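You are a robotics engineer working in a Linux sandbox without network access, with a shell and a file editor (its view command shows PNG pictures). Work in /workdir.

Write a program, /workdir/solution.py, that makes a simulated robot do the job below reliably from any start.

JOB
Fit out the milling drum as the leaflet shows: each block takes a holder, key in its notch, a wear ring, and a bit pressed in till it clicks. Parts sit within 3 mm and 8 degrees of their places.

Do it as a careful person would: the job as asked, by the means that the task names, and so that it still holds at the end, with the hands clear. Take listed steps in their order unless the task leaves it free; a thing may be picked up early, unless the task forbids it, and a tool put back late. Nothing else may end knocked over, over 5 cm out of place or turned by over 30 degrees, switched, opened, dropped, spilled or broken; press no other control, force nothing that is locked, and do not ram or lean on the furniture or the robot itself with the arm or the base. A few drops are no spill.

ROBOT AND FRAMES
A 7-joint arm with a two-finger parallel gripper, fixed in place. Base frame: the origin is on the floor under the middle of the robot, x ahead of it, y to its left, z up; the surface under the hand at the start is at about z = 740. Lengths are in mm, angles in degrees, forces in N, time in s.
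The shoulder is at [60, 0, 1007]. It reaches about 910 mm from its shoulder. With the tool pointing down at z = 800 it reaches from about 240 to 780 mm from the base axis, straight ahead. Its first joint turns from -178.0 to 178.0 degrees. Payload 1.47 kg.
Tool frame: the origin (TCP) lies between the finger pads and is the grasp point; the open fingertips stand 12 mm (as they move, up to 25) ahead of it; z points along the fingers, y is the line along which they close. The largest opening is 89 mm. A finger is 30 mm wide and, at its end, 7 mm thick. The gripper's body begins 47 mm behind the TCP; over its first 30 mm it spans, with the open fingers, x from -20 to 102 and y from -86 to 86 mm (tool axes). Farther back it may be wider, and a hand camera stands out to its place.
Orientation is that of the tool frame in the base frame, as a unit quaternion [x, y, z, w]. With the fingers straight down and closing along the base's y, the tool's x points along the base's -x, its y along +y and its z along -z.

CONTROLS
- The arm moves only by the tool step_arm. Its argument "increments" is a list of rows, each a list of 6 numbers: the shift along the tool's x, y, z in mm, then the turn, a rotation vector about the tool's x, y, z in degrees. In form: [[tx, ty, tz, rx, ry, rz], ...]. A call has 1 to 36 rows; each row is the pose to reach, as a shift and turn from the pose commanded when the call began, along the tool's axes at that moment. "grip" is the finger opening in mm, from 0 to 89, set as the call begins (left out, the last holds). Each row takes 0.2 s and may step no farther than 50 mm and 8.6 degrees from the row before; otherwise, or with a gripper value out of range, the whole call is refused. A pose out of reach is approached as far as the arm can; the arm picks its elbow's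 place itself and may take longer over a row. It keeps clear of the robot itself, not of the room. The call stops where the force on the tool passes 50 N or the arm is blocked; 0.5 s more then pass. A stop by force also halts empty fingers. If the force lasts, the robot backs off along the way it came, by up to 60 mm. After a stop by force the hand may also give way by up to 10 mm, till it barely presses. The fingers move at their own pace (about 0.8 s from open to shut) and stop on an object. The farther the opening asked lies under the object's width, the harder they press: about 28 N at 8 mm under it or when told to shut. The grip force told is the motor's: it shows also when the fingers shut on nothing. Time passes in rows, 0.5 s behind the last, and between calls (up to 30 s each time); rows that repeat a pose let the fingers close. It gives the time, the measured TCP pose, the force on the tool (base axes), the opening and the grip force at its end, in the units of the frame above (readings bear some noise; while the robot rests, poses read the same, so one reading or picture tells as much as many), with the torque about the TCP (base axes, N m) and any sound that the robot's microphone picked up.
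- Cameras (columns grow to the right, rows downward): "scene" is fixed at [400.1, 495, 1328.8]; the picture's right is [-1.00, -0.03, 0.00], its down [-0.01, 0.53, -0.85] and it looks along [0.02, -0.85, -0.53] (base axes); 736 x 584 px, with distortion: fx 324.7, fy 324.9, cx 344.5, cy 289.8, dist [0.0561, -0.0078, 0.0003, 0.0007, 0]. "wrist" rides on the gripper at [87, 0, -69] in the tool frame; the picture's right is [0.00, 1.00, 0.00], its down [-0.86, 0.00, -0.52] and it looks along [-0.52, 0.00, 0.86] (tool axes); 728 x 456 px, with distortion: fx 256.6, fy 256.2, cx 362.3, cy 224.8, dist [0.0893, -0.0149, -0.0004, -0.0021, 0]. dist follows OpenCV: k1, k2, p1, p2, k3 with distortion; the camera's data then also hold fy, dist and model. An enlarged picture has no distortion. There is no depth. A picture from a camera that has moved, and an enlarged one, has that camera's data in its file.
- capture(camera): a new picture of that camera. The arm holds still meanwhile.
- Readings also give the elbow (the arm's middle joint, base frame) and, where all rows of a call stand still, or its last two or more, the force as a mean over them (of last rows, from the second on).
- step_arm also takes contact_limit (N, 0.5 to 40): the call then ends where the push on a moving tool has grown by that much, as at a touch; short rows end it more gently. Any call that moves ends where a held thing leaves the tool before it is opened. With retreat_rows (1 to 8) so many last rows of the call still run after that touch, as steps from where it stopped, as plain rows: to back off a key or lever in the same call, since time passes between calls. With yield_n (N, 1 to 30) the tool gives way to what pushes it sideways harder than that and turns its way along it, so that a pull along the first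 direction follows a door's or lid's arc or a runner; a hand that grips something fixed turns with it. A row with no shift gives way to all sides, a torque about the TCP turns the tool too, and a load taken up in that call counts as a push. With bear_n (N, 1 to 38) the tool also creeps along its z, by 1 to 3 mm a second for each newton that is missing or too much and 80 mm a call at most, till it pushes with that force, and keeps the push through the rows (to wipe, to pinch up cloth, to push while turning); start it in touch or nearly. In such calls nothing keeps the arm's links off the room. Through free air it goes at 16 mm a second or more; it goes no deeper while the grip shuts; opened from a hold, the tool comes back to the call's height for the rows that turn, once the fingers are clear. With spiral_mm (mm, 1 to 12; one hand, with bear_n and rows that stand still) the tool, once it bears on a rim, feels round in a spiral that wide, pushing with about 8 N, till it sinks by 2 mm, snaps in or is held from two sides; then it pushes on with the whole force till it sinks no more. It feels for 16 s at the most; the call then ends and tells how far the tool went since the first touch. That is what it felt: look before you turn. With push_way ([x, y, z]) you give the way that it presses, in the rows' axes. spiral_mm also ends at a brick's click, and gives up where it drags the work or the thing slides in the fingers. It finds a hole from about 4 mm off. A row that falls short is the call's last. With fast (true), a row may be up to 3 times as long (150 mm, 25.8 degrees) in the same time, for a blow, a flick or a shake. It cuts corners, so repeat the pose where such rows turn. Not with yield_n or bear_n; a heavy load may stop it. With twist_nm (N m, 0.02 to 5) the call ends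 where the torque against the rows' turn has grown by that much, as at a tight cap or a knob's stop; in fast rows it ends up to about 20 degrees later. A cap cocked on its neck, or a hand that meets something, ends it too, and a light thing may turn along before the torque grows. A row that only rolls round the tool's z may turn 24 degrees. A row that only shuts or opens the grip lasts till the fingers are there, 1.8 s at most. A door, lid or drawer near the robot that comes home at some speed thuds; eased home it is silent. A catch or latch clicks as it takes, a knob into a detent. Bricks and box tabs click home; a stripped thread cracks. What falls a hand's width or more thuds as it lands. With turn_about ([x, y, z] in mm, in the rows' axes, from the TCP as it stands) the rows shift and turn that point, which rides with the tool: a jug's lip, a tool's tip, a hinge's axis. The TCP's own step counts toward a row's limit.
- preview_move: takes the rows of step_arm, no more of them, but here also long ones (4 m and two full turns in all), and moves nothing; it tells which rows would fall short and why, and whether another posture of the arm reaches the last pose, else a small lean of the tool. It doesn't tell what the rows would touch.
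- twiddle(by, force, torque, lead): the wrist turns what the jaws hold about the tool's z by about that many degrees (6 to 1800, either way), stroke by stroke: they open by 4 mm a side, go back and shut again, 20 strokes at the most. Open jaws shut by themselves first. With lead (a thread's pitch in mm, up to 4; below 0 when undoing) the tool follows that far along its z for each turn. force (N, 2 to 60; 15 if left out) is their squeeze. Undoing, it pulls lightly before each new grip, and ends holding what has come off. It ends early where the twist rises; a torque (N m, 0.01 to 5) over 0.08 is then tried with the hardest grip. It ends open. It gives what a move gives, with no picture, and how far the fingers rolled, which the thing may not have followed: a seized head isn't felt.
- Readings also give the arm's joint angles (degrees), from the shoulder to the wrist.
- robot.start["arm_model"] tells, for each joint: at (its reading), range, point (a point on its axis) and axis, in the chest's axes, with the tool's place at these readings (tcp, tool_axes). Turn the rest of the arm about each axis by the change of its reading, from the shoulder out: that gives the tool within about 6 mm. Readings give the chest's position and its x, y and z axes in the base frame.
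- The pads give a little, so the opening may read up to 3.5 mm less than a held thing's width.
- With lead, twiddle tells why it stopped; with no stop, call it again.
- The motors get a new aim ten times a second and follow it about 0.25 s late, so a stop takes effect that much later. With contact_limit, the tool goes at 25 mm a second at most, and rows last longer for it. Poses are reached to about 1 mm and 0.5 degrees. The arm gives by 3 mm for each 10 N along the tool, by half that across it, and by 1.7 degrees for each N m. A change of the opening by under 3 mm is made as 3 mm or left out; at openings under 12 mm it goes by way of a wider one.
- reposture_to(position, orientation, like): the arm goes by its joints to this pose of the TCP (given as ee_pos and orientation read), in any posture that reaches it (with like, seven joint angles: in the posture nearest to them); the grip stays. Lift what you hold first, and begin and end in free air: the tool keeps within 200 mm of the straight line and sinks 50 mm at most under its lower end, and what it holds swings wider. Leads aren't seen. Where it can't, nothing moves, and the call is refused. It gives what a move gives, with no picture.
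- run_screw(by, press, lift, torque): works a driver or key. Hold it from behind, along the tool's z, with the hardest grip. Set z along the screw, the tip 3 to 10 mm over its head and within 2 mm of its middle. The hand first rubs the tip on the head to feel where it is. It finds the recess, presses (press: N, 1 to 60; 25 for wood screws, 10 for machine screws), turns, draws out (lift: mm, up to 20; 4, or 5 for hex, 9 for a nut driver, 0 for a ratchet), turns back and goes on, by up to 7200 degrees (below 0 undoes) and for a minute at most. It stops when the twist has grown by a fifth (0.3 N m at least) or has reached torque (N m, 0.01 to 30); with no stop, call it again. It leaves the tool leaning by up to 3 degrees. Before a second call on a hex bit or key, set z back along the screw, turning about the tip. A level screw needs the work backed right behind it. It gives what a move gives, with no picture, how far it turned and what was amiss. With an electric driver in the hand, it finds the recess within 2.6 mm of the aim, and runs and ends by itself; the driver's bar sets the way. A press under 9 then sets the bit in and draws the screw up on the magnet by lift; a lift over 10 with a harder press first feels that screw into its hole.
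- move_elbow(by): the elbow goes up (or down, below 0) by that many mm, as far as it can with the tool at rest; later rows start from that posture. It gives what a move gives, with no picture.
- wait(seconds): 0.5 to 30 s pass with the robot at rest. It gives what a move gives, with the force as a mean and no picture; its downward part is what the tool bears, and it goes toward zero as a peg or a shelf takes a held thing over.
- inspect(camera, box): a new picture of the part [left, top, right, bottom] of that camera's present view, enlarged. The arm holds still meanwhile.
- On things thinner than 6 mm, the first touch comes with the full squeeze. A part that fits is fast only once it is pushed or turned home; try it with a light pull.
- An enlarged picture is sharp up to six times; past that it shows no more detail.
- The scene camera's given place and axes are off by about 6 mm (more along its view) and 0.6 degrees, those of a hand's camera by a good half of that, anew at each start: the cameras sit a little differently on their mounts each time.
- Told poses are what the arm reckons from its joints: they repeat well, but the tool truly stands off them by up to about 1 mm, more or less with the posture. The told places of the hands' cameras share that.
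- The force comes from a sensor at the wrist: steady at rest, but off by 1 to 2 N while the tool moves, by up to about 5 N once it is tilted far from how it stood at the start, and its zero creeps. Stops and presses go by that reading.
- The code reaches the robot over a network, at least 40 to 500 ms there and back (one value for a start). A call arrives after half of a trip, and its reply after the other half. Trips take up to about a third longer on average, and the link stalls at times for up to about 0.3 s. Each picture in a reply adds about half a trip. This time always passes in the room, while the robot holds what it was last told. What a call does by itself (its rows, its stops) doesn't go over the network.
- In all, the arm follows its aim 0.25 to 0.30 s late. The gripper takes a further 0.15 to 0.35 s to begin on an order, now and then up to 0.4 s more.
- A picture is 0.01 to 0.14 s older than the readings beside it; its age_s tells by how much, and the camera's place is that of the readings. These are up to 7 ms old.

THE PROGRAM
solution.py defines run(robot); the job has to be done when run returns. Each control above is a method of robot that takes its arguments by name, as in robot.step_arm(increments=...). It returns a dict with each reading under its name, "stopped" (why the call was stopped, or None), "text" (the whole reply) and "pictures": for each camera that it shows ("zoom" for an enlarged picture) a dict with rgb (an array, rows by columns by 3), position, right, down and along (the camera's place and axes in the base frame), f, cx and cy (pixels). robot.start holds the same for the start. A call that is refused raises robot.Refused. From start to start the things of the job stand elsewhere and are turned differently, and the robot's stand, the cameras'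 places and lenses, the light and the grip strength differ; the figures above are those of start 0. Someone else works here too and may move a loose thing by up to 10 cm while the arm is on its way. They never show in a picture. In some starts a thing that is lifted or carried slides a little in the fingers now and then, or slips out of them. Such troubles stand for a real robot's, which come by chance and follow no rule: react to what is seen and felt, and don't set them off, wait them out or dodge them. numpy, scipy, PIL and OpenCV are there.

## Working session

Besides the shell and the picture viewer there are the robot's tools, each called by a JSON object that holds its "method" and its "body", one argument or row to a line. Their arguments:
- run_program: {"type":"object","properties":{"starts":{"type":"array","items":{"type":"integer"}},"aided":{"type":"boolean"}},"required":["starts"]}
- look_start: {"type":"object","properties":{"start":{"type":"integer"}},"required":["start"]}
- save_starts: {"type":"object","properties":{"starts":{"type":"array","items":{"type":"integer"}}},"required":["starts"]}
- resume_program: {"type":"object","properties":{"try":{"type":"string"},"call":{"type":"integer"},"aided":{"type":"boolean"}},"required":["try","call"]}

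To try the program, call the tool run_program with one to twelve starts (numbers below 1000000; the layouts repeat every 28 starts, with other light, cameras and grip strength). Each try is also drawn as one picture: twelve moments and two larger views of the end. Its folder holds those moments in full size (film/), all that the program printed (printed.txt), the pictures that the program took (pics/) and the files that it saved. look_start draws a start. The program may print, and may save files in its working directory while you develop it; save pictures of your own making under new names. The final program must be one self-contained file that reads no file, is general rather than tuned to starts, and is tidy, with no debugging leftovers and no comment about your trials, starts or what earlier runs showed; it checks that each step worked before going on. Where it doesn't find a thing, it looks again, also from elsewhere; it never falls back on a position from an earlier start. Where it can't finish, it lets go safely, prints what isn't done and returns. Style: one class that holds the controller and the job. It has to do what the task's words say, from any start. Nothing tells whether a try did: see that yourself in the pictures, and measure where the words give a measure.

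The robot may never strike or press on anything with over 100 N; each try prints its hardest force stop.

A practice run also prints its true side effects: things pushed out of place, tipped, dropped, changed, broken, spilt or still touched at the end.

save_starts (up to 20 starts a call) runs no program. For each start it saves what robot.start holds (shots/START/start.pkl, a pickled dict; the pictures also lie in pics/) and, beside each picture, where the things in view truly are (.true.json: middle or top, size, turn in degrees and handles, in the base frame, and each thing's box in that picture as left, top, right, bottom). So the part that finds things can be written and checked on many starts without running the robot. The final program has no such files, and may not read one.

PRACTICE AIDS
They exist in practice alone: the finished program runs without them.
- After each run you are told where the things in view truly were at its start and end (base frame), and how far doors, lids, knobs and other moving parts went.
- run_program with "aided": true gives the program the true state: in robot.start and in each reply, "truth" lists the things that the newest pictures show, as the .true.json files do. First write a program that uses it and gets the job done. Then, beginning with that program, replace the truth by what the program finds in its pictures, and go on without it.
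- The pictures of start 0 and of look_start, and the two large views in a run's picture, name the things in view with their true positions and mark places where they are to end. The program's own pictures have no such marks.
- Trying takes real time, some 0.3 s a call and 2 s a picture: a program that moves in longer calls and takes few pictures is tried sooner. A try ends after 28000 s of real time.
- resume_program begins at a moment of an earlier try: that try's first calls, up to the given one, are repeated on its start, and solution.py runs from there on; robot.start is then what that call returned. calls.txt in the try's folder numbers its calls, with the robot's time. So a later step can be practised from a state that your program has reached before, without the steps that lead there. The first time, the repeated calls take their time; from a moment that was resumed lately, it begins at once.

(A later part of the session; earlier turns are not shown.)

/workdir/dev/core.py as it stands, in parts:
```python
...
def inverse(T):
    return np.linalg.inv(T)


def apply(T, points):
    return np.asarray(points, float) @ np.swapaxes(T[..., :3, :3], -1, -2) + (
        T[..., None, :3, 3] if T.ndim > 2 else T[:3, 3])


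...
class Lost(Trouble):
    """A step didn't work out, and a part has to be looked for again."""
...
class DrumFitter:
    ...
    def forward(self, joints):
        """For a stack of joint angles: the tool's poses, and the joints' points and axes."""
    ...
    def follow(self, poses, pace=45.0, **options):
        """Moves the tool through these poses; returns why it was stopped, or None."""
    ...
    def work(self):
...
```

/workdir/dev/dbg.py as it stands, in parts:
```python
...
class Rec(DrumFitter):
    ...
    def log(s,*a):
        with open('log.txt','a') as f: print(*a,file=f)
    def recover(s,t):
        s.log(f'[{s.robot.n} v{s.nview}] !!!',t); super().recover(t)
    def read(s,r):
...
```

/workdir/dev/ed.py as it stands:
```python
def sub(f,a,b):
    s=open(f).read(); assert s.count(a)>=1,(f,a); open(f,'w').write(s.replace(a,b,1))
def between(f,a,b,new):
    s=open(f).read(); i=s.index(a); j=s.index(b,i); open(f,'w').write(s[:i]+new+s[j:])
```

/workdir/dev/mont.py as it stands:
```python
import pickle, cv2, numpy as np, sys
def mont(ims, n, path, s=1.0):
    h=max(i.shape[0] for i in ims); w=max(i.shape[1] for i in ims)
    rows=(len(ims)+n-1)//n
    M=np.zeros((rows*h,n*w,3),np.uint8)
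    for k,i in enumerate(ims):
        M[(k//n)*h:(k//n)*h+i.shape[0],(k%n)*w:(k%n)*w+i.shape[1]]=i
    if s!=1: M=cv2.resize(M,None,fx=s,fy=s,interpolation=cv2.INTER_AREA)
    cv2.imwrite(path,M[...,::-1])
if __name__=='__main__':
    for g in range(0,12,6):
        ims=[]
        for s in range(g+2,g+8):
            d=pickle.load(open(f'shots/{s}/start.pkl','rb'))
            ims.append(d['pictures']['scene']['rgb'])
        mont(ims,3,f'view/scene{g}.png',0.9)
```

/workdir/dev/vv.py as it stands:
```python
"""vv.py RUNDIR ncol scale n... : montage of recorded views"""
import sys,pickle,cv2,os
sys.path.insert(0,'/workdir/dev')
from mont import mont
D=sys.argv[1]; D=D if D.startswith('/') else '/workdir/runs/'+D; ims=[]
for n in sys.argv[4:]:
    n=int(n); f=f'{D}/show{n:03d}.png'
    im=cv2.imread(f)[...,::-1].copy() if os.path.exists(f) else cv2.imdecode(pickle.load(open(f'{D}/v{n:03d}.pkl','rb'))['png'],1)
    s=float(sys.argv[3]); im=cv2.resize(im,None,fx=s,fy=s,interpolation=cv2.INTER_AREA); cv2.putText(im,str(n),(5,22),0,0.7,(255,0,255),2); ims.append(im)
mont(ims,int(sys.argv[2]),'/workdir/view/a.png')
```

{"method": "run_program", "body": {
  "starts": [83,91,94,95,96,97,98,99,100,101,102,103]
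}}

```text
start 83: the program ran to its end; ended at 1052 s after 659 calls; force stops 0; side effects: none; picture: runs/037_start83/film.png
truly, at the start (base frame, mm): bit holder middle [411.0, 372.0, 766.0], turned 46.0 degrees; wear ring middle [366.0, -101.0, 745.0], turned -12.0 degrees; bit holder middle [294.0, 347.0, 781.0], turned -59.0 degrees; wear ring middle [614.0, -17.0, 745.0], turned 117.0 degrees; bit holder middle [276.0, 486.0, 781.0], turned -86.0 degrees; wear ring middle [315.0, 26.0, 745.0], turned -148.0 degrees; bit holder middle [300.0, 165.0, 781.0], turned -126.0 degrees; wear ring middle [636.0, -152.0, 745.0], turned 86.0 degrees; cutter bit middle [258.0, -127.0, 759.0], turned -70.0 degrees; cutter bit middle [310.0, 73.0, 759.0], turned 93.0 degrees; cutter bit middle [238.0, -296.0, 759.0], turned -139.0 degrees; cutter bit middle [372.0, -313.0, 759.0], turned -135.0 degrees; bit block middle [490.0, -185.0, 760.0], turned -90.0 degrees
truly, at the end (base frame, mm): bit holder middle [393.0, 270.0, 879.0], turned -90.0 degrees; wear ring middle [452.0, 110.0, 903.0], turned 52.0 degrees; bit holder middle [501.0, 30.0, 853.0], turned -91.0 degrees; wear ring middle [492.0, 30.0, 892.0], turned -79.0 degrees; bit holder middle [466.0, 110.0, 865.0], turned -89.0 degrees; wear ring middle [372.0, 270.0, 914.0], turned 57.0 degrees; bit holder middle [429.0, 190.0, 874.0], turned -90.0 degrees; wear ring middle [412.0, 190.0, 911.0], turned 85.0 degrees; cutter bit middle [367.0, 270.0, 922.0], turned 29.0 degrees; cutter bit middle [449.0, 110.0, 912.0], turned -51.0 degrees; cutter bit middle [408.0, 190.0, 919.0], turned 29.0 degrees; cutter bit middle [489.0, 30.0, 901.0], turned -25.0 degrees; leaflet middle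 [747.0, 267.0, 873.0], turned -103.0 degrees; bit block middle [490.0, -185.0, 760.0], turned -90.0 degrees
Setback: the holder slipped out of the fingers.
Setback: the block doesn't look as it should.
Setback: the bit slipped out of the fingers.
The drum is fitted out.

start 91: the program ran to its end; ended at 866 s after 538 calls; force stops 0; side effects: none; picture: runs/037_start91/film.png
truly, at the start (base frame, mm): bit holder middle [581.0, 280.0, 781.0], turned 175.0 degrees; wear ring middle [456.0, -425.0, 745.0], turned -32.0 degrees; bit holder middle [439.0, 383.0, 781.0], turned 77.0 degrees; wear ring middle [713.0, -134.0, 745.0], turned -174.0 degrees; bit holder middle [494.0, 492.0, 781.0], turned 112.0 degrees; wear ring middle [754.0, -385.0, 745.0], turned -12.0 degrees; bit holder middle [388.0, 186.0, 781.0], turned 98.0 degrees; wear ring middle [487.0, -306.0, 745.0], turned 67.0 degrees; cutter bit middle [400.0, -350.0, 759.0], turned 36.0 degrees; cutter bit middle [406.0, -420.0, 759.0], turned 121.0 degrees; cutter bit middle [397.0, -122.0, 759.0], turned -66.0 degrees; cutter bit middle [792.0, -30.0, 759.0], turned 154.0 degrees
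truly, at the end (base frame, mm): bit holder middle [650.0, -70.0, 852.0], turned -91.0 degrees; wear ring middle [602.0, 10.0, 903.0], turned -20.0 degrees; bit holder middle [579.0, 90.0, 874.0], turned -90.0 degrees; wear ring middle [562.0, 90.0, 911.0], turned -139.0 degrees; bit holder middle [543.0, 170.0, 879.0], turned -89.0 degrees; wear ring middle [522.0, 170.0, 914.0], turned 165.0 degrees; bit holder middle [616.0, 10.0, 865.0], turned -90.0 degrees; wear ring middle [641.0, -70.0, 892.0], turned 82.0 degrees; cutter bit middle [517.0, 170.0, 922.0], turned -46.0 degrees; cutter bit middle [599.0, 10.0, 913.0], turned -49.0 degrees; cutter bit middle [558.0, 90.0, 920.0], turned 23.0 degrees; cutter bit middle [639.0, -70.0, 903.0], turned -96.0 degrees; leaflet middle [936.0, 26.0, 873.0], turned -93.0 degrees; bit block middle [640.0, -285.0, 760.0], turned -90.0 degrees
Setback: the holder slipped out of the fingers.
The drum is fitted out.

start 94: the program ran to its end; ended at 1026 s after 490 calls; force stops 0; side effects: none; picture: runs/037_start94/film.png
truly, at the start (base frame, mm): bit holder middle [528.0, 567.0, 781.0], turned 108.0 degrees; wear ring middle [723.0, -51.0, 745.0], turned 131.0 degrees; bit holder middle [435.0, 363.0, 781.0], turned 75.0 degrees; wear ring middle [488.0, -296.0, 745.0], turned 166.0 degrees; bit holder middle [673.0, 479.0, 781.0], turned -52.0 degrees; wear ring middle [475.0, -210.0, 745.0], turned 61.0 degrees; bit holder middle [391.0, 148.0, 781.0], turned -42.0 degrees; wear ring middle [496.0, -141.0, 745.0], turned -144.0 degrees; cutter bit middle [423.0, 54.0, 759.0], turned -62.0 degrees; cutter bit middle [376.0, -166.0, 759.0], turned 147.0 degrees; cutter bit middle [427.0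, -42.0, 759.0], turned -66.0 degrees; cutter bit middle [369.0, -310.0, 759.0], turned 55.0 degrees
truly, at the end (base frame, mm): bit holder middle [543.0, 220.0, 879.0], turned -89.0 degrees; wear ring middle [522.0, 220.0, 914.0], turned 124.0 degrees; bit holder middle [616.0, 60.0, 865.0], turned -90.0 degrees; wear ring middle [562.0, 140.0, 911.0], turned 117.0 degrees; bit holder middle [580.0, 140.0, 874.0], turned -90.0 degrees; wear ring middle [602.0, 60.0, 903.0], turned -33.0 degrees; bit holder middle [650.0, -20.0, 852.0], turned -91.0 degrees; wear ring middle [641.0, -20.0, 892.0], turned 6.0 degrees; cutter bit middle [558.0, 140.0, 920.0], turned 8.0 degrees; cutter bit middle [599.0, 60.0, 913.0], turned 41.0 degrees; cutter bit middle [517.0, 220.0, 922.0], turned -15.0 degrees; cutter bit middle [639.0, -20.0, 902.0], turned -172.0 degrees; leaflet middle [920.0, -20.0, 873.0], turned -89.0 degrees; bit block middle [640.0, -235.0, 760.0], turned -90.0 degrees
The drum is fitted out.

start 95: the program ran to its end; ended at 1007 s after 586 calls; force stops 0; side effects: none; picture: runs/037_start95/film.png
truly, at the start (base frame, mm): bit holder middle [282.0, 210.0, 781.0], turned 173.0 degrees; wear ring middle [614.0, -119.0, 745.0], turned -125.0 degrees; bit holder middle [286.0, 467.0, 781.0], turned -93.0 degrees; wear ring middle [579.0, -396.0, 745.0], turned -140.0 degrees; bit holder middle [439.0, 306.0, 772.0], turned 51.0 degrees; wear ring middle [456.0, -375.0, 745.0], turned -3.0 degrees; bit holder middle [570.0, 259.0, 781.0], turned 176.0 degrees; wear ring middle [260.0, -87.0, 745.0], turned -68.0 degrees; cutter bit middle [285.0, 30.0, 759.0], turned -179.0 degrees; cutter bit middle [283.0, -312.0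, 759.0], turned 47.0 degrees; cutter bit middle [331.0, -236.0, 759.0], turned -138.0 degrees; cutter bit middle [501.0, -123.0, 762.0], turned -42.0 degrees; bit block middle [490.0, -235.0, 760.0], turned -90.0 degrees
truly, at the end (base frame, mm): bit holder middle [429.0, 140.0, 874.0], turned -90.0 degrees; wear ring middle [492.0, -20.0, 892.0], turned -155.0 degrees; bit holder middle [466.0, 60.0, 865.0], turned -90.0 degrees; wear ring middle [412.0, 140.0, 911.0], turned -169.0 degrees; bit holder middle [393.0, 220.0, 879.0], turned -90.0 degrees; wear ring middle [452.0, 60.0, 903.0], turned 43.0 degrees; bit holder middle [501.0, -20.0, 853.0], turned -90.0 degrees; wear ring middle [372.0, 220.0, 914.0], turned -7.0 degrees; cutter bit middle [367.0, 220.0, 922.0], turned 10.0 degrees; cutter bit middle [490.0, -20.0, 902.0], turned -49.0 degrees; cutter bit middle [449.0, 60.0, 913.0], turned 51.0 degrees; cutter bit middle [408.0, 140.0, 920.0], turned 20.0 degrees; leaflet middle [780.0, 56.0, 873.0], turned -83.0 degrees; bit block middle [490.0, -235.0, 760.0], turned -90.0 degrees
Setback: the fingers didn't get a true hold of the ring.
Setback: the ring isn't where it was.
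The drum is fitted out.

start 96: the program ran to its end; ended at 1268 s after 636 calls; force stops 0; side effects: none; picture: runs/037_start96/film.png
truly, at the start (base frame, mm): bit holder middle [339.0, 122.0, 781.0], turned -166.0 degrees; wear ring middle [296.0, 22.0, 745.0], turned -178.0 degrees; bit holder middle [491.0, 508.0, 765.0], turned -23.0 degrees; wear ring middle [317.0, -201.0, 745.0], turned 65.0 degrees; bit holder middle [286.0, -29.0, 760.0], turned -99.0 degrees; wear ring middle [403.0, -373.0, 745.0], turned 166.0 degrees; bit holder middle [335.0, 389.0, 781.0], turned 162.0 degrees; wear ring middle [391.0, -266.0, 745.0], turned -172.0 degrees; cutter bit middle [753.0, -50.0, 759.0], turned 43.0 degrees; cutter bit middle [744.0, -133.0, 759.0], turned 50.0 degrees; cutter bit middle [402.0, -381.0, 768.0], turned -167.0 degrees; cutter bit middle [669.0, -369.0, 759.0], turned -50.0 degrees; holder block middle [516.0, 348.0, 758.0], turned -84.0 degrees
truly, at the end (base frame, mm): bit holder middle [551.0, -120.0, 853.0], turned -90.0 degrees; wear ring middle [462.0, 40.0, 911.0], turned 117.0 degrees; bit holder middle [479.0, 40.0, 874.0], turned -90.0 degrees; wear ring middle [502.0, -40.0, 903.0], turned 97.0 degrees; bit holder middle [443.0, 120.0, 879.0], turned -90.0 degrees; wear ring middle [422.0, 120.0, 914.0], turned -103.0 degrees; bit holder middle [516.0, -40.0, 865.0], turned -90.0 degrees; wear ring middle [541.0, -120.0, 892.0], turned -156.0 degrees; cutter bit middle [458.0, 40.0, 919.0], turned 44.0 degrees; cutter bit middle [499.0, -40.0, 913.0], turned 43.0 degrees; cutter bit middle [539.0, -120.0, 901.0], turned -106.0 degrees; cutter bit middle [416.0, 120.0, 922.0], turned 14.0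 degrees; bit block middle [668.0, -252.0, 760.0], turned -80.0 degrees
Setback: the holder slipped out of the fingers.
Setback: the ring isn't where it was.
The drum is fitted out.

start 97: the program ran to its end; ended at 1019 s after 532 calls; force stops 0; side effects: none; picture: runs/037_start97/film.png
truly, at the start (base frame, mm): bit holder middle [158.0, 370.0, 781.0], turned 1.0 degrees; wear ring middle [649.0, 35.0, 745.0], turned 76.0 degrees; bit holder middle [115.0, 447.0, 781.0], turned -20.0 degrees; wear ring middle [267.0, 304.0, 745.0], turned 1.0 degrees; bit holder middle [-3.0, 569.0, 781.0], turned -141.0 degrees; wear ring middle [804.0, 215.0, 745.0], turned 49.0 degrees; bit holder middle [258.0, 690.0, 760.0], turned -121.0 degrees; wear ring middle [420.0, 90.0, 745.0], turned 9.0 degrees; cutter bit middle [819.0, 170.0, 759.0], turned 61.0 degrees; cutter bit middle [489.0, 160.0, 759.0], turned -104.0 degrees; cutter bit middle [736.0, 296.0, 759.0], turned 18.0 degrees; cutter bit middle [535.0, 187.0, 759.0], turned -93.0 degrees; bit block middle [689.0, 164.0, 760.0], turned -53.0 degrees; leaflet middle [516.0, 590.0, 873.0], turned -45.0 degrees
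truly, at the end (base frame, mm): bit holder middle [510.0, 340.0, 853.0], turned -44.0 degrees; wear ring middle [419.0, 362.0, 904.0], turned -165.0 degrees; bit holder middle [428.0, 372.0, 865.0], turned -44.0 degrees; wear ring middle [334.0, 391.0, 911.0], turned 136.0 degrees; bit holder middle [346.0, 403.0, 874.0], turned -44.0 degrees; wear ring middle [248.0, 418.0, 914.0], turned -93.0 degrees; bit holder middle [263.0, 433.0, 879.0], turned -45.0 degrees; wear ring middle [503.0, 333.0, 892.0], turned 86.0 degrees; cutter bit middle [245.0, 414.0, 922.0], turned 126.0 degrees; cutter bit middle [417.0, 360.0, 913.0], turned 97.0 degrees; cutter bit middle [331.0, 388.0, 920.0], turned 29.0 degrees; cutter bit middle [501.0, 332.0, 902.0], turned 109.0 degrees; leaflet middle [516.0, 590.0, 873.0], turned -45.0 degrees
The drum is fitted out.

start 98: the program ran to its end; ended at 944 s after 489 calls; force stops 0; side effects: none; picture: runs/037_start98/film.png
truly, at the start (base frame, mm): bit holder middle [115.0, 596.0, 781.0], turned -91.0 degrees; wear ring middle [555.0, 10.0, 745.0], turned 131.0 degrees; bit holder middle [362.0, 577.0, 781.0], turned 157.0 degrees; wear ring middle [365.0, 159.0, 745.0], turned -120.0 degrees; bit holder middle [227.0, 616.0, 781.0], turned -98.0 degrees; wear ring middle [322.0, 254.0, 745.0], turned 166.0 degrees; bit holder middle [53.0, 469.0, 781.0], turned -70.0 degrees; wear ring middle [721.0, 150.0, 745.0], turned 101.0 degrees; cutter bit middle [443.0, 176.0, 759.0], turned -153.0 degrees; cutter bit middle [537.0, 432.0, 759.0], turned 93.0 degrees; cutter bit middle [582.0, 353.0, 759.0], turned 149.0 degrees; cutter bit middle [539.0, 93.0, 759.0], turned -1.0 degrees; holder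 block middle [77.0, 681.0, 758.0], turned -56.0 degrees
truly, at the end (base frame, mm): bit holder middle [311.0, 438.0, 874.0], turned -45.0 degrees; wear ring middle [298.0, 426.0, 911.0], turned -108.0 degrees; bit holder middle [474.0, 375.0, 853.0], turned -44.0 degrees; wear ring middle [383.0, 398.0, 903.0], turned -117.0 degrees; bit holder middle [393.0, 407.0, 865.0], turned -45.0 degrees; wear ring middle [468.0, 369.0, 892.0], turned 109.0 degrees; bit holder middle [228.0, 469.0, 879.0], turned -45.0 degrees; wear ring middle [213.0, 454.0, 914.0], turned 21.0 degrees; cutter bit middle [381.0, 396.0, 913.0], turned 41.0 degrees; cutter bit middle [209.0, 450.0, 923.0], turned 50.0 degrees; cutter bit middle [296.0, 423.0, 920.0], turned 22.0 degrees; cutter bit middle [466.0, 368.0, 902.0], turned -53.0 degrees
The drum is fitted out.

start 99: the program ran to its end; ended at 1533 s after 722 calls; force stops 0; side effects: wj ring4 on the floor; picture: runs/037_start99/film.png
truly, at the start (base frame, mm): bit holder middle [387.0, 105.0, 781.0], turned 109.0 degrees; wear ring middle [480.0, -349.0, 745.0], turned -104.0 degrees; bit holder middle [467.0, 201.0, 761.0], turned -169.0 degrees; wear ring middle [407.0, -24.0, 745.0], turned 138.0 degrees; bit holder middle [613.0, 201.0, 781.0], turned -96.0 degrees; wear ring middle [516.0, -583.0, 745.0], turned -29.0 degrees; bit holder middle [581.0, 275.0, 781.0], turned -120.0 degrees; wear ring middle [635.0, -493.0, 745.0], turned 55.0 degrees; cutter bit middle [745.0, -77.0, 759.0], turned -132.0 degrees; cutter bit middle [345.0, -465.0, 759.0], turned 173.0 degrees; cutter bit middle [572.0, -531.0, 759.0], turned -154.0 degrees; cutter bit middle [386.0, -218.0, 759.0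], turned -36.0 degrees; holder block middle [480.0, 313.0, 758.0], turned -97.0 degrees
truly, at the end (base frame, mm): bit holder middle [600.0, -170.0, 852.0], turned -90.0 degrees; wear ring middle [591.0, -170.0, 892.0], turned -45.0 degrees; bit holder middle [493.0, 70.0, 879.0], turned -90.0 degrees; wear ring middle [512.0, -10.0, 911.0], turned -73.0 degrees; bit holder middle [565.0, -90.0, 865.0], turned -90.0 degrees; wear ring middle [552.0, -90.0, 903.0], turned -27.0 degrees; bit holder middle [529.0, -10.0, 874.0], turned -90.0 degrees; cutter bit middle [589.0, -171.0, 902.0], turned -85.0 degrees; cutter bit middle [549.0, -90.0, 913.0], turned 36.0 degrees; cutter bit middle [508.0, -10.0, 919.0], turned 30.0 degrees; cutter bit middle [386.0, -218.0, 759.0], turned -36.0 degrees; leaflet middle [865.0, 21.0, 873.0], turned -76.0 degrees; bit block middle [590.0, -385.0, 760.0], turned -90.0 degrees
Setback: the ring slipped out of the fingers.
Setback: the ring isn't where it was.
Setback: had to look for a ring.
Setback: found no way to take a ring.
Setback: had to look for a ring.
Setback: found no way to take a ring.
Setback: had to look for a ring.
Setback: had to look for a ring.
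Setback: the ring isn't where it was.
Setback: had to look for a ring.
Not done: the ring of block 4, the bit of block 4.

start 100: the program ran to its end; ended at 907 s after 528 calls; force stops 0; side effects: none; picture: runs/037_start100/film.png
truly, at the start (base frame, mm): bit holder middle [210.0, 544.0, 781.0], turned -135.0 degrees; wear ring middle [557.0, 139.0, 745.0], turned -123.0 degrees; bit holder middle [70.0, 732.0, 781.0], turned -179.0 degrees; wear ring middle [600.0, -17.0, 745.0], turned 110.0 degrees; bit holder middle [275.0, 628.0, 781.0], turned -11.0 degrees; wear ring middle [428.0, 191.0, 745.0], turned -144.0 degrees; bit holder middle [155.0, 395.0, 781.0], turned 128.0 degrees; wear ring middle [781.0, 68.0, 745.0], turned -5.0 degrees; cutter bit middle [342.0, 282.0, 759.0], turned -77.0 degrees; cutter bit middle [770.0, 346.0, 759.0], turned -52.0 degrees; cutter bit middle [637.0, 149.0, 759.0], turned -95.0 degrees; cutter bit middle [590.0, 20.0, 759.0], turned 103.0 degrees; holder block middle [139.0, 628.0, 758.0], turned -48.0 degrees
truly, at the end (base frame, mm): bit holder middle [463.0, 407.0, 865.0], turned -45.0 degrees; wear ring middle [454.0, 398.0, 903.0], turned -171.0 degrees; bit holder middle [299.0, 469.0, 879.0], turned -45.0 degrees; wear ring middle [369.0, 426.0, 911.0], turned -95.0 degrees; bit holder middle [545.0, 375.0, 853.0], turned -44.0 degrees; wear ring middle [538.0, 369.0, 892.0], turned -37.0 degrees; bit holder middle [381.0, 438.0, 874.0], turned -44.0 degrees; wear ring middle [284.0, 454.0, 914.0], turned 156.0 degrees; cutter bit middle [452.0, 396.0, 913.0], turned -70.0 degrees; cutter bit middle [280.0, 450.0, 922.0], turned 2.0 degrees; cutter bit middle [537.0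, 367.0, 902.0], turned -45.0 degrees; cutter bit middle [366.0, 423.0, 920.0], turned 154.0 degrees; leaflet middle [573.0, 650.0, 873.0], turned -39.0 degrees; bit block middle [771.0, 245.0, 760.0], turned -27.0 degrees
The drum is fitted out.

start 101: the program ran to its end; ended at 845 s after 508 calls; force stops 0; side effects: none; picture: runs/037_start101/film.png
truly, at the start (base frame, mm): bit holder middle [385.0, 231.0, 781.0], turned 109.0 degrees; wear ring middle [273.0, 42.0, 745.0], turned 77.0 degrees; bit holder middle [286.0, 273.0, 781.0], turned 105.0 degrees; wear ring middle [460.0, -253.0, 745.0], turned 163.0 degrees; bit holder middle [534.0, 399.0, 781.0], turned -47.0 degrees; wear ring middle [316.0, -202.0, 745.0], turned 125.0 degrees; bit holder middle [248.0, 115.0, 781.0], turned 152.0 degrees; wear ring middle [423.0, -380.0, 745.0], turned 140.0 degrees; cutter bit middle [479.0, -249.0, 769.0], turned -122.0 degrees; cutter bit middle [559.0, -208.0, 759.0], turned -51.0 degrees; cutter bit middle [447.0, -318.0, 759.0], turned -162.0 degrees; cutter bit middle [266.0, -319.0, 759.0], turned -113.0 degrees; leaflet middle [751.0, 6.0, 873.0], turned -94.0 degrees
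truly, at the end (base frame, mm): bit holder middle [501.0, -120.0, 853.0], turned -89.0 degrees; wear ring middle [412.0, 40.0, 911.0], turned -87.0 degrees; bit holder middle [429.0, 40.0, 874.0], turned -89.0 degrees; wear ring middle [372.0, 120.0, 914.0], turned -38.0 degrees; bit holder middle [466.0, -40.0, 865.0], turned -90.0 degrees; wear ring middle [492.0, -120.0, 892.0], turned -98.0 degrees; bit holder middle [393.0, 120.0, 879.0], turned -91.0 degrees; wear ring middle [452.0, -40.0, 903.0], turned 82.0 degrees; cutter bit middle [408.0, 40.0, 919.0], turned 31.0 degrees; cutter bit middle [365.0, 120.0, 923.0], turned -29.0 degrees; cutter bit middle [490.0, -120.0, 902.0], turned -66.0 degrees; cutter bit middle [449.0, -40.0, 912.0], turned 44.0 degrees; leaflet middle [751.0, 6.0, 873.0], turned -94.0 degrees; bit block middle [567.0, -325.0, 760.0], turned -107.0 degrees
The drum is fitted out.

start 102: the program ran to its end; ended at 1056 s after 561 calls; force stops 0; side effects: none; picture: runs/037_start102/film.png
truly, at the start (base frame, mm): bit holder middle [394.0, 348.0, 791.0], turned -42.0 degrees; wear ring middle [340.0, -146.0, 745.0], turned -127.0 degrees; bit holder middle [539.0, 373.0, 783.0], turned -121.0 degrees; wear ring middle [354.0, -287.0, 745.0], turned -148.0 degrees; bit holder middle [279.0, 534.0, 781.0], turned -86.0 degrees; wear ring middle [333.0, 61.0, 745.0], turned 108.0 degrees; bit holder middle [592.0, 417.0, 781.0], turned -177.0 degrees; wear ring middle [482.0, -147.0, 745.0], turned 62.0 degrees; cutter bit middle [335.0, -146.0, 763.0], turned 102.0 degrees; cutter bit middle [456.0, -175.0, 759.0], turned 44.0 degrees; cutter bit middle [293.0, -83.0, 759.0], turned -176.0 degrees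; cutter bit middle [539.0, -106.0, 759.0], turned 67.0 degrees; bit block middle [571.0, -239.0, 760.0], turned -115.0 degrees
truly, at the end (base frame, mm): bit holder middle [551.0, 30.0, 853.0], turned -89.0 degrees; wear ring middle [422.0, 270.0, 914.0], turned -97.0 degrees; bit holder middle [443.0, 270.0, 879.0], turned -90.0 degrees; wear ring middle [502.0, 110.0, 903.0], turned -9.0 degrees; bit holder middle [480.0, 190.0, 874.0], turned -90.0 degrees; wear ring middle [462.0, 190.0, 911.0], turned 122.0 degrees; bit holder middle [516.0, 110.0, 865.0], turned -90.0 degrees; wear ring middle [542.0, 30.0, 892.0], turned -178.0 degrees; cutter bit middle [499.0, 110.0, 913.0], turned -43.0 degrees; cutter bit middle [458.0, 190.0, 919.0], turned -30.0 degrees; cutter bit middle [417.0, 270.0, 922.0], turned -35.0 degrees; cutter bit middle [540.0, 30.0, 902.0], turned -69.0 degrees; leaflet middle [802.0, 155.0, 873.0], turned -109.0 degrees
Setback: the holder isn't where it was.
The drum is fitted out.

start 103: the program ran to its end; ended at 1088 s after 603 calls; force stops 0; side effects: none; picture: runs/037_start103/film.png
truly, at the start (base frame, mm): bit holder middle [241.0, 658.0, 781.0], turned -120.0 degrees; wear ring middle [389.0, 132.0, 745.0], turned 74.0 degrees; bit holder middle [360.0, 582.0, 781.0], turned -172.0 degrees; wear ring middle [855.0, 177.0, 745.0], turned -121.0 degrees; bit holder middle [180.0, 379.0, 781.0], turned -42.0 degrees; wear ring middle [815.0, 352.0, 745.0], turned 172.0 degrees; bit holder middle [95.0, 401.0, 760.0], turned -32.0 degrees; wear ring middle [580.0, 76.0, 745.0], turned 140.0 degrees; cutter bit middle [494.0, 98.0, 759.0], turned 32.0 degrees; cutter bit middle [627.0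, -27.0, 759.0], turned -36.0 degrees; cutter bit middle [424.0, 102.0, 759.0], turned 8.0 degrees; cutter bit middle [816.0, 360.0, 768.0], turned -20.0 degrees; holder block middle [152.0, 577.0, 758.0], turned -45.0 degrees
truly, at the end (base frame, mm): bit holder middle [428.0, 372.0, 865.0], turned -45.0 degrees; wear ring middle [503.0, 333.0, 892.0], turned -155.0 degrees; bit holder middle [346.0, 403.0, 874.0], turned -44.0 degrees; wear ring middle [334.0, 391.0, 911.0], turned 11.0 degrees; bit holder middle [510.0, 340.0, 853.0], turned -45.0 degrees; wear ring middle [249.0, 418.0, 914.0], turned -2.0 degrees; bit holder middle [263.0, 433.0, 879.0], turned -45.0 degrees; wear ring middle [419.0, 362.0, 903.0], turned 170.0 degrees; cutter bit middle [331.0, 388.0, 920.0], turned 48.0 degrees; cutter bit middle [416.0, 360.0, 913.0], turned 63.0 degrees; cutter bit middle [245.0, 415.0, 922.0], turned 1.0 degrees; cutter bit middle [502.0, 332.0, 902.0], turned -102.0 degrees; leaflet middle [568.0, 689.0, 873.0], turned -36.0 degrees; bit block middle [654.0, 180.0, 760.0], turned -45.0 degrees
Setback: the holder isn't where it was.
Setback: the ring slipped out of the fingers.
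The drum is fitted out.
```

```bash
cd /workdir/dev; python3 s.py 037 99 | head -60; python3 s.py 037 83 95 96 103 | head -90
```

```text
# 037_start99
   ( 43 [43 v20] plan fit holder at [385. 104. 740.] tilt 0 cost 0.8 pitch 15 w44 goal [614. -171. 814.] 1.0 )
[54 v22] in hand 0.67 [0.7 -0.4 -5.3][0.1 -0.9 -0.3]
   ( 238 [238 v61] plan fit ring at [634. -494. 740.] tilt 0 cost 4.4 pitch 15 w44 goal [515. -11. 907.] 0.9 )
[247] heard thud, thud
[247] STOP the held thing left the tool; the commanded pose is now the measured one
[247 v62] !!! the ring slipped out of the fingers
[249] heard thud, thud, thud
[277 v76] seated ring 2 0.28 [-0.1 -0.3 3.1][0.3 0.1 -0. ]
[277 v76] seated ring 3 0.27 [0.7 -0.6 0.9][0.1 1.3 0. ]
[277 v76] suspect [658.94 -356.63 743.58] 0.59 [664.8 -342.7 747.4][-60. -69.8 65.4]
   ( 319 [302 v82] plan fit ring at [407. -24. 740.] tilt 0 cost 5.6 pitch 15 w44 goal [515. -11. 907.] 0.9 )
[326 v87] refit ring 0.20 [-4. 1.5 -3.3][-7.2 -2.1 -0. ]
[326 v87] second thoughts 0.45 [4.2 -4.8 17.2][155.3 12.1 1.5]
[326 v87] !!! the ring isn't where it was
[355 v101] seated ring 3 0.27 [0.7 -0.4 1.1][0. 1. 0.]
[355 v101] found [0, 1, 0]
[375 v111] seated ring 3 0.28 [0.9 -0.3 1.1][-0.2 1. 0. ]
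[375 v111] suspect [658.94 -356.63 743.58] 0.52 [666.4 -365.1 758.6][-59.8 -69.5 65.5]
[375 v111] !!! had to look for a ring
[384 v113] refit ring 0.69 [1.7 -3.3 1.6][-6.9 -0.4 -0. ]
[384 v113] !!! found no way to take a ring
[413 v127] seated ring 3 0.29 [0.8 -0.3 1. ][-0.2 0.9 0. ]
[413 v127] found [0, 1, 0]
[433 v137] seated ring 3 0.28 [0.8 0. 1. ][-0. 1.1 0. ]
[433 v137] suspect [658.95 -360.63 743.58] 0.56 [665.8 -366.5 758.9][-59.4 -68.7 65.7]
[433 v137] !!! had to look for a ring
[442 v139] refit ring 0.69 [2. -3.6 1.3][-7.7 -0.9 -0. ]
[442 v139] !!! found no way to take a ring
[471 v153] seated ring 3 0.28 [0.8 -0.2 0.9][0.1 1. -0. ]
[471 v153] found [0, 1, 0]
[491 v163] seated ring 3 0.28 [0.9 -0.3 0.7][-0. 1. 0.]
[491 v163] suspect [658.95 -360.63 743.58] 0.56 [646.4 -350.2 758.3][64.5 65.6 72. ]
[491 v163] found [0, 1, 0]
[491 v163] !!! had to look for a ring
[511 v173] seated ring 3 0.29 [0.8 -0.5 1.1][-0.2 0.9 0. ]
[511 v173] suspect [658.95 -360.63 743.58] 0.53 [656.1 -362.7 759. ][78.8 68.3 72.7]
[511 v173] !!! had to look for a ring
[518 v175] refit ring 0.23 [2.5 -3.7 0.3][-8.4 -5.6 -0. ]
[518 v175] second thoughts 0.45 [18.8 -9.5 21.7][155.1 12. 2.4]
[518 v175] !!! the ring isn't where it was
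[547 v189] seated ring 3 0.28 [0.8 -0.6 0.7][0. 1. 0.]
[547 v189] found [0, 1, 0]
[567 v199] seated ring 3 0.29 [0.8 -0.3 1.1][-0.1 0.9 0. ]
[567 v199] suspect [658.95 -360.63 743.58] 0.55 [666.3 -366.4 758.3][-60.2 -69.5 65.2]
[567 v199] found [0, 1, 0]
[567 v199] !!! had to look for a ring
# 037_start83
   ( 52 [52 v20] plan fit holder at [295. 347. 741.] tilt 0 cost 0.6 pitch 15 w44 goal [514. 30. 815.] 1.0 )
[61] STOP stopped in row 6: the held thing left the tool; the commanded pose is now the measured one
[61 v21] !!! the holder slipped out of the fingers
[189 v50] plan shift holder at [412. 410. 753.] tilt 69 cost 11.7 pitch 75 w44 goal [408. 709. 763.] 0.0
[203 v52] in hand 0.72 [-0.1 -0.3 -1. ][-0.1 -9.2 -1. ]
[219 v55] refit holder 0.75 [6. 2.3 0.3][0. -0.1 0. ]
   ( 224 [224 v56] plan fit holder at [411. 704. 763.] tilt 90 cost 2.2 pitch 45 w44 goal [418. 270. 848.] 0.8 )
[238 v58] in hand 0.65 [2.2 0.5 -0. ][0.4 -30.1 0.1]
   ( 320 [320 v76] plan fit ring at [634. -152. 741.] tilt 1 cost 2.4 pitch 15 w44 goal [415. 190. 908.] 0.9 )
[333 v78] seat 0.45 [0.2 -0.4 -0.1][0. -0. -0.] 54
[333 v78] !!! the block doesn't look as it should
[339 v78] lowered [-6.6 -0.3 -31.3][-0. 0.1 0.1] stopped in row 16: the force on the tool changed by as much
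[390 v89] plan shift bit at [261. 71. 756.] tilt 86 cost 7.8 pitch 90 w38 goal [425. -505. 760.] 0.0
   ( 499 [466 v103] plan fit bit at [405. -279. 759.] tilt 90 cost 2.1 pitch 75 w38 goal [502. 30. 857.] 1.0 )
[509 v108] refit bit 0.78 [-4.8 -0.5 0.3][-1.7 1.5 0. ]
   ( 509 [509 v108] plan fit bit at [427. -503. 758.] tilt 88 cost 2.4 pitch 75 w38 goal [467. 110. 869.] 0.9 )
[515] STOP stopped in row 6: the held thing left the tool; the commanded pose is now the measured one
[515 v109] !!! the bit slipped out of the fingers
   ( 568 [568 v120] plan fit bit at [274. -265. 759.] tilt 90 cost 2.5 pitch 90 w38 goal [431. 190. 878.] 0.9 )
[580 v122] seat 0.47 [0.2 -0.1 -0.1][0. -0. -0.] 13
# 037_start95
[146 v41] plan shift holder at [449. 341. 753.] tilt 65 cost 11.2 pitch 75 w44 goal [411. 658. 759.] 0.0
   ( 180 [180 v47] plan fit holder at [412. 657. 759.] tilt 90 cost 2.5 pitch 60 w44 goal [419. 220. 845.] 0.8 )
[194 v49] in hand 0.75 [8.3 -0.2 0.9][0.4 -20. -0.3]
[200 v50] in [0.3 -0.2 8.9][0.2 0. -0.1] [-1.0, -1.4, -5.4]
[201 v50] on [0.3 -0.1 8.8][0.2 -0.1 -0.1] [-1.6, -1.3, -4.3]
[240 v51] in [-0.7 -0.3 10.1][-0. 0. -0.1] [-1.2, -1.0, -3.4]
[241 v51] on [-0.7 0.3 9.5][-0.1 -0.5 -0.1] [0.3, -0.2, -5.0]
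[247 v51] notch 6 0.59
   ( 346 [346 v73] plan fit ring at [260. -87. 740.] tilt 1 cost 3.9 pitch 30 w44 goal [376. 220. 909.] 0.8 )
[354 v74] grip 0.00 44.00 [0.0, -0.4, 0.9]
[356 v74] !!! the fingers didn't get a true hold of the ring
[362 v76] refit ring 0.03 [-1.8 1.2 -1.3][2.2 -3.6 -0. ]
[362 v76] second thoughts 0.46 [-13.1 2.8 22.7][-26.9 -43.4 60.7]
[362 v76] !!! the ring isn't where it was
# 037_start96
[113 v34] plan shift holder at [474. 469. 762.] tilt 90 cost 13.9 pitch -90 w44 goal [396. 574. 761.] 0.0
[180 v47] plan shift holder at [326. -34. 763.] tilt 90 cost 13.7 pitch -120 w44 goal [530. -269. 765.] 0.0
[190] STOP stopped in row 5: the held thing left the tool; the commanded pose is now the measured one
[190 v48] !!! the holder slipped out of the fingers
   ( 322 [307 v74] plan fit ring at [317. -204. 740.] tilt 0 cost 1.7 pitch 15 w44 goal [505. -40. 899.] 0.9 )
[329 v79] refit ring 0.11 [-0.8 -1.3 3. ][-7.8 0.6 0. ]
[329 v79] second thoughts 0.87 [-13.8 17.3 0.2][0.8 0.4 64.6]
   ( 346 [329 v79] plan fit ring at [282. 39. 740.] tilt 0 cost 4.3 pitch 30 w44 goal [465. 40. 907.] 0.9 )
[353 v84] refit ring 0.07 [-0.8 -5.2 -3. ][1.6 -6.6 -0.1]
[353 v84] second thoughts 0.47 [-1.7 -19.4 7.5][-30.7 -45.9 63.1]
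[353 v84] !!! the ring isn't where it was
[384 v98] seated ring 3 0.27 [1.5 0.9 -0.4][-0.5 0.9 0. ]
[393 v100] plan shift bit at [418. -426. 777.] tilt 101 cost 3.8 pitch 90 w38 goal [475. -555. 758.] 0.0
   ( 432 [416 v104] plan fit ring at [401. -373. 740.] tilt 0 cost 3.4 pitch 30 w44 goal [425. 119. 911.] 0.8 )
[458 v113] refit bit 0.82 [3.3 0.9 -0.6][1. -0.2 -0. ]
# 037_start103
   ( 52 [52 v20] plan fit holder at [360. 580. 740.] tilt 0 cost 0.4 pitch 0 w44 goal [519. 350. 814.] 1.0 )
[56 v21] refit holder 0.11 [-0. 0. -0.][-0. -0. -0.]
[56 v21] !!! the holder isn't where it was
[77 v28] short [102.2 23.8 -33.1][-14.8 -10.8 -6.5] [34. 61. 102. 146. -79. 133. 120.]
   ( 146 [146 v43] plan fit holder at [491. 578. 763.] tilt 90 cost 2.3 pitch 60 w44 goal [361. 418. 840.] 0.9 )
[158 v45] in hand 0.70 [9.3 -0.5 2.6][-0.3 -45.7 -0.1]
[165 v46] in [-1.3 -1. 8.9][-0.2 0. -0. ] [-1.2, -0.9, -5.1]
[166 v46] on [-1.4 -1.1 8.9][-0.1 0.3 0.1] [-1.6, -0.7, -5.3]
[178 v46] notch -9 0.16
[320 v75] plan shift bit at [821. 407. 779.] tilt 102 cost 6.1 pitch 45 w38 goal [808. -16. 759.] 0.0
   ( 345 [345 v79] plan fit ring at [814. 352. 740.] tilt 1 cost 5.1 pitch -30 w44 goal [251. 421. 911.] 0.8 )
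[354] heard thud
[354] STOP the held thing left the tool; the commanded pose is now the measured one
[354 v80] !!! the ring slipped out of the fingers
```

```bash
cd /workdir/runs/037_start99; ls | head -20; ls film; sed -n 238,252p calls.txt | cut -c1-330; grep -n "24[3-7] " log.txt | cut -c1-200; cat /workdir/dev/t41.py
```

```text
calls.txt
film
film.png
log.txt
pics
printed.txt
show022.png
show023.png
show030.png
show037.png
show044.png
show046.png
show048.png
show053.png
show058.png
show077.png
show079.png
show084.png
show200.png
show202.png
00_0s.png
01_45s.png
02_104s.png
03_154s.png
04_216s.png
05_340s.png
06_470s.png
07_767s.png
08_915s.png
09_1072s.png
10_1335s.png
11_1533s.png
238 442.3 s inspect
239 446.1 s step_arm
240 448.7 s reposture_to
241 450.1 s step_arm
242 450.5 s inspect
243 453.8 s step_arm
244 455.9 s step_arm
245 457.9 s step_arm
246 461.0 s step_arm
247 463.2 s reposture_to
248 464.6 s step_arm
249 466.9 s reposture_to
250 467.2 s inspect
251 469.2 s reposture_to
252 469.6 s inspect
113:[243 v62] down [-0.1 -0.6  0.3][-0.1 -0.  -0.1] None
114:[244 v62] grip 43.60 44.00 [0.6, -0.1, -0.4]
115:[245 v62] lift 43.60 [0.4, 0.0, -1.4] None [ 0.  0. 30.]
118:[247 v62] !!! the ring slipped out of the fingers
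from off import *
import re,os
def nums(x): return np.array([float(v) for v in re.findall(r'-?\d+\.?\d*',x)])
for d in sorted(glob.glob('/workdir/runs/0[23][0-9]_start*')):
    if not os.path.exists(d+'/log.txt') or not os.path.exists(d+'/v020.pkl') or int(d.split('/')[-1][:3]) in (24,28,29,30,31,32,33,34): continue
    L=open(d+'/log.txt').read().split('\n'); D=inverse(pickle.load(open(d+'/v020.pkl','rb'))['drum'])
    for i,l in enumerate(L):
        if 'slipped out' in l:
            kind=l.split()[4]; p=next(x for x in L[i::-1] if ' plan ' in x); at=nums(p.split(' at ')[1])[:4]
            lift=next(x for x in L[i::-1] if ' lift ' in x); late=int(nums(l)[0]-nums(lift)[0])
            j=next((k for k in range(i,len(L)) if 'found [' in L[k]),i)
            f=[apply(D,nums(x.split(kind)[1])[1:4]).round() for x in L[i:j] if f'try {kind}' in x and len(nums(x.split(kind)[1]))==4]
            a=apply(D,at[:3]).round()
            print(d.split('/')[-1],kind,'tilt',at[3],'call+',late,'from',a[:2],'to',f[-1] if f else None, (f[-1]-a)[:2] if f else '')
```

```bash
cd /workdir/dev; sed -i "s/0\[23\]\[0-9\]_start/0[2-9][0-9]_start/" t41.py; python3 t41.py; python3 vv.py 037_start99 3 0.6 62 63 64 65 66 67 2>&1 | tail -3
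```

```text
023_start2 holder tilt 0.0 call+ 2 from [ 92. 266.] to None 
023_start4 bit tilt 89.0 call+ 32 from [ 189. -302.] to None 
023_start6 ring tilt 1.0 call+ 46 from [-124. -109.] to None 
023_start6 ring tilt 1.0 call+ 2 from [-183. -377.] to None 
023_start6 bit tilt 77.0 call+ 45 from [ -35. -444.] to None 
023_start6 bit tilt 89.0 call+ 1 from [ -14. -503.] to None 
025_start10 ring tilt 1.0 call+ 1 from [-116. -310.] to None 
025_start10 bit tilt 90.0 call+ 1 from [-262. -381.] to None 
025_start10 bit tilt 89.0 call+ 1 from [-185.  -97.] to None 
025_start34 ring tilt 0.0 call+ 1 from [  12. -457.] to None 
025_start41 ring tilt 1.0 call+ 1 from [-72. 530.] to None 
025_start43 holder tilt 0.0 call+ 1 from [ 76. 251.] to None 
025_start45 bit tilt 90.0 call+ 1 from [ -61. -525.] to None 
027_start25 ring tilt 0.0 call+ 2 from [-158. -295.] to None 
027_start26 ring tilt 0.0 call+ 1 from [ -19. -227.] to None 
027_start38 holder tilt 0.0 call+ 1 from [-158.  265.] to None 
027_start64 ring tilt 1.0 call+ 48 from [146. -83.] to None 
035_start74 holder tilt 0.0 call+ 2 from [-208.  384.] to [-168.  256.   22.] [  40. -128.]
035_start76 ring tilt 1.0 call+ 2 from [ -96. -229.] to [ -56. -354.    6.] [  40. -125.]
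035_start77 holder tilt 0.0 call+ 2 from [139. 158.] to [226. 221.  22.] [87. 63.]
035_start911 ring tilt 1.0 call+ 1 from [  92. -443.] to [  86. -438.    4.] [-6.  5.]
035_start911 ring tilt 1.0 call+ 2 from [-134.   27.] to [-151.    7.    5.] [-17. -20.]
036_start84 ring tilt 1.0 call+ 1 from [-168. -386.] to [-110. -386.    5.] [58.  0.]
036_start84 ring tilt 1.0 call+ 1 from [-111. -387.] to [-147. -257.    5.] [-36. 130.]
036_start87 bit tilt 89.0 call+ 1 from [ -52. -334.] to [ -87. -371.   19.] [-35. -37.]
036_start88 ring tilt 1.0 call+ 1 from [ 170. -434.] to [ 159. -428.    5.] [-11.   6.]
036_start89 bit tilt 90.0 call+ 2 from [-185. -474.] to [ -99. -265.   19.] [ 86. 209.]
036_start89 bit tilt 90.0 call+ 1 from [ 108. -121.] to [ 180. -136.   19.] [ 72. -15.]
036_start91 holder tilt 0.0 call+ 1 from [-154.  334.] to None 
036_start92 ring tilt 1.0 call+ 1 from [-124.  -10.] to [-146.   43.    4.] [-22.  53.]
036_start92 ring tilt 1.0 call+ 45 from [-146.   43.] to [-133.   54.    5.] [13. 11.]
037_start103 ring tilt 1.0 call+ 2 from [ 283. -328.] to [ 220. -117.    4.] [-63. 211.]Traceback (most recent call last):
  File "/workdir/dev/t41.py", line 10, in <module>
    lift=next(x for x in L[i::-1] if ' lift ' in x); late=int(nums(l)[0]-nums(lift)[0])
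StopIteration
```

View /workdir/runs/037_start99/film.png

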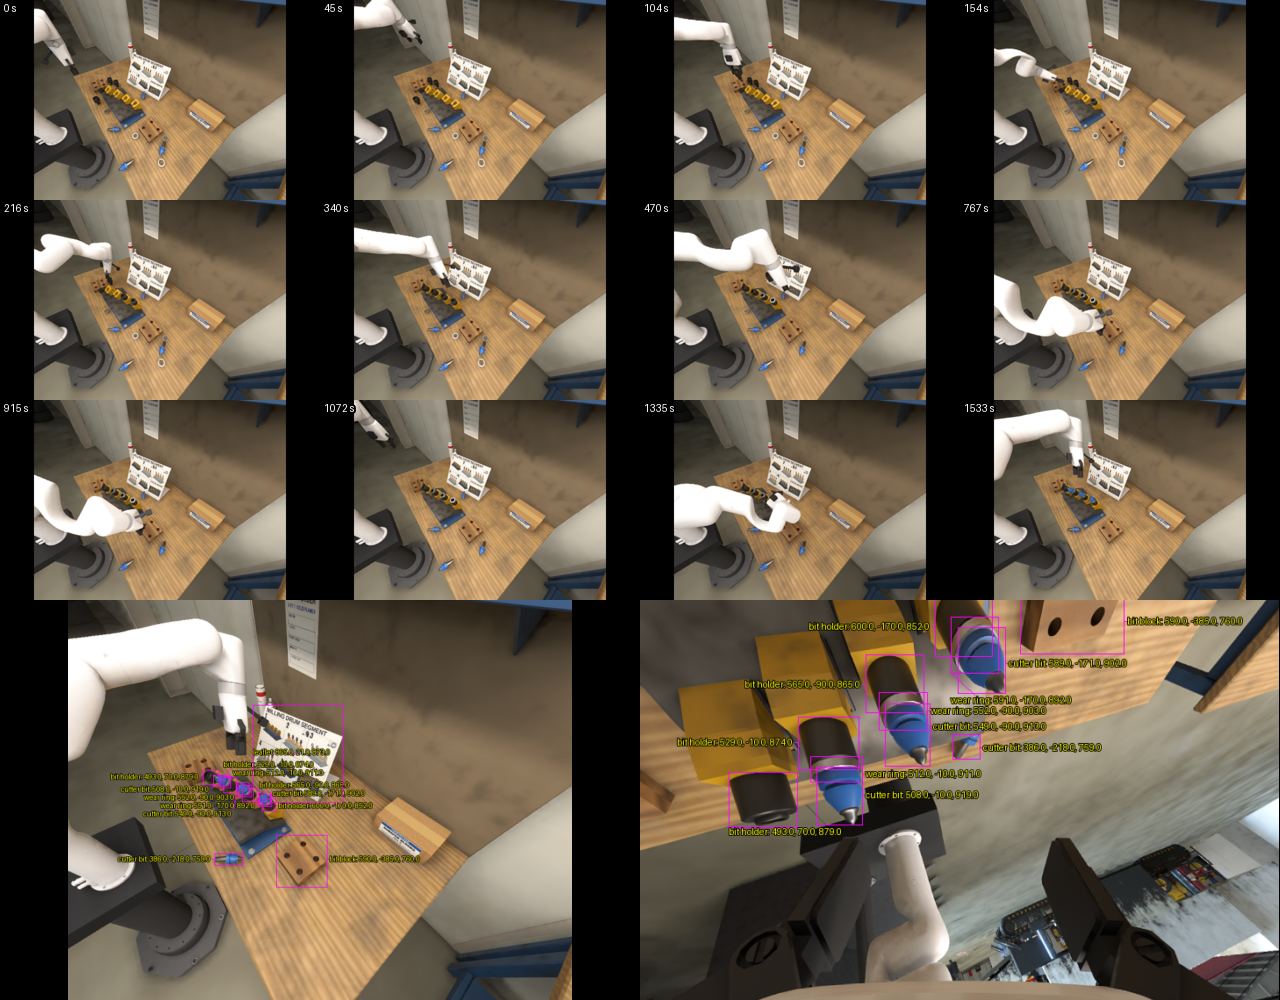

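```bash
cd /workdir/dev; python3 - <<'E'
from ed import *
sub('dbg.py',"s.log(f'[{s.robot.n} v{s.nview}] !!!',t); super().recover(t)","s.log(f'[{s.robot.n} v{s.nview}] !!!',t,apply(inverse(s.drum),s.tool[:3,3]).round()); super().recover(t)")
E
cat >> dbg.py <<'E'
class Drop(Rec):
    """recovery test: opens the fingers part of the way through some carries"""
    armed=False; left=5
    def take(s,plan):
        if not hasattr(s,'rng'): s.rng=np.random.default_rng(int(abs(s.drum[:3,3].sum())*1000))
        super().take(plan); s.armed=s.left>0 and s.rng.random()<0.33
    def swing(s,joints):
        if s.held is None or not s.armed: return super().swing(joints)
        s.armed=False; s.left-=1
        path=s.forward(np.linspace(s.joints,joints,13)[1:])[0]; k=s.rng.integers(0,7)
        if k: s.follow(path[:k])
        thing,s.held=s.held,None
        s.follow(path[k:k+4],grip=float(min(89,s.opening+8)))
        thing.pose=s.tool@thing.in_hand
        raise Lost(f'the {thing.kind} slipped out (test)',thing)
E
cat > ../solution.py <<'E'
import sys; sys.path.insert(0,'/workdir/dev')
from dbg import *
def run(robot):
    Drop(robot).work()
E
python3 -c "import dbg"
```

```text
(no output)
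```

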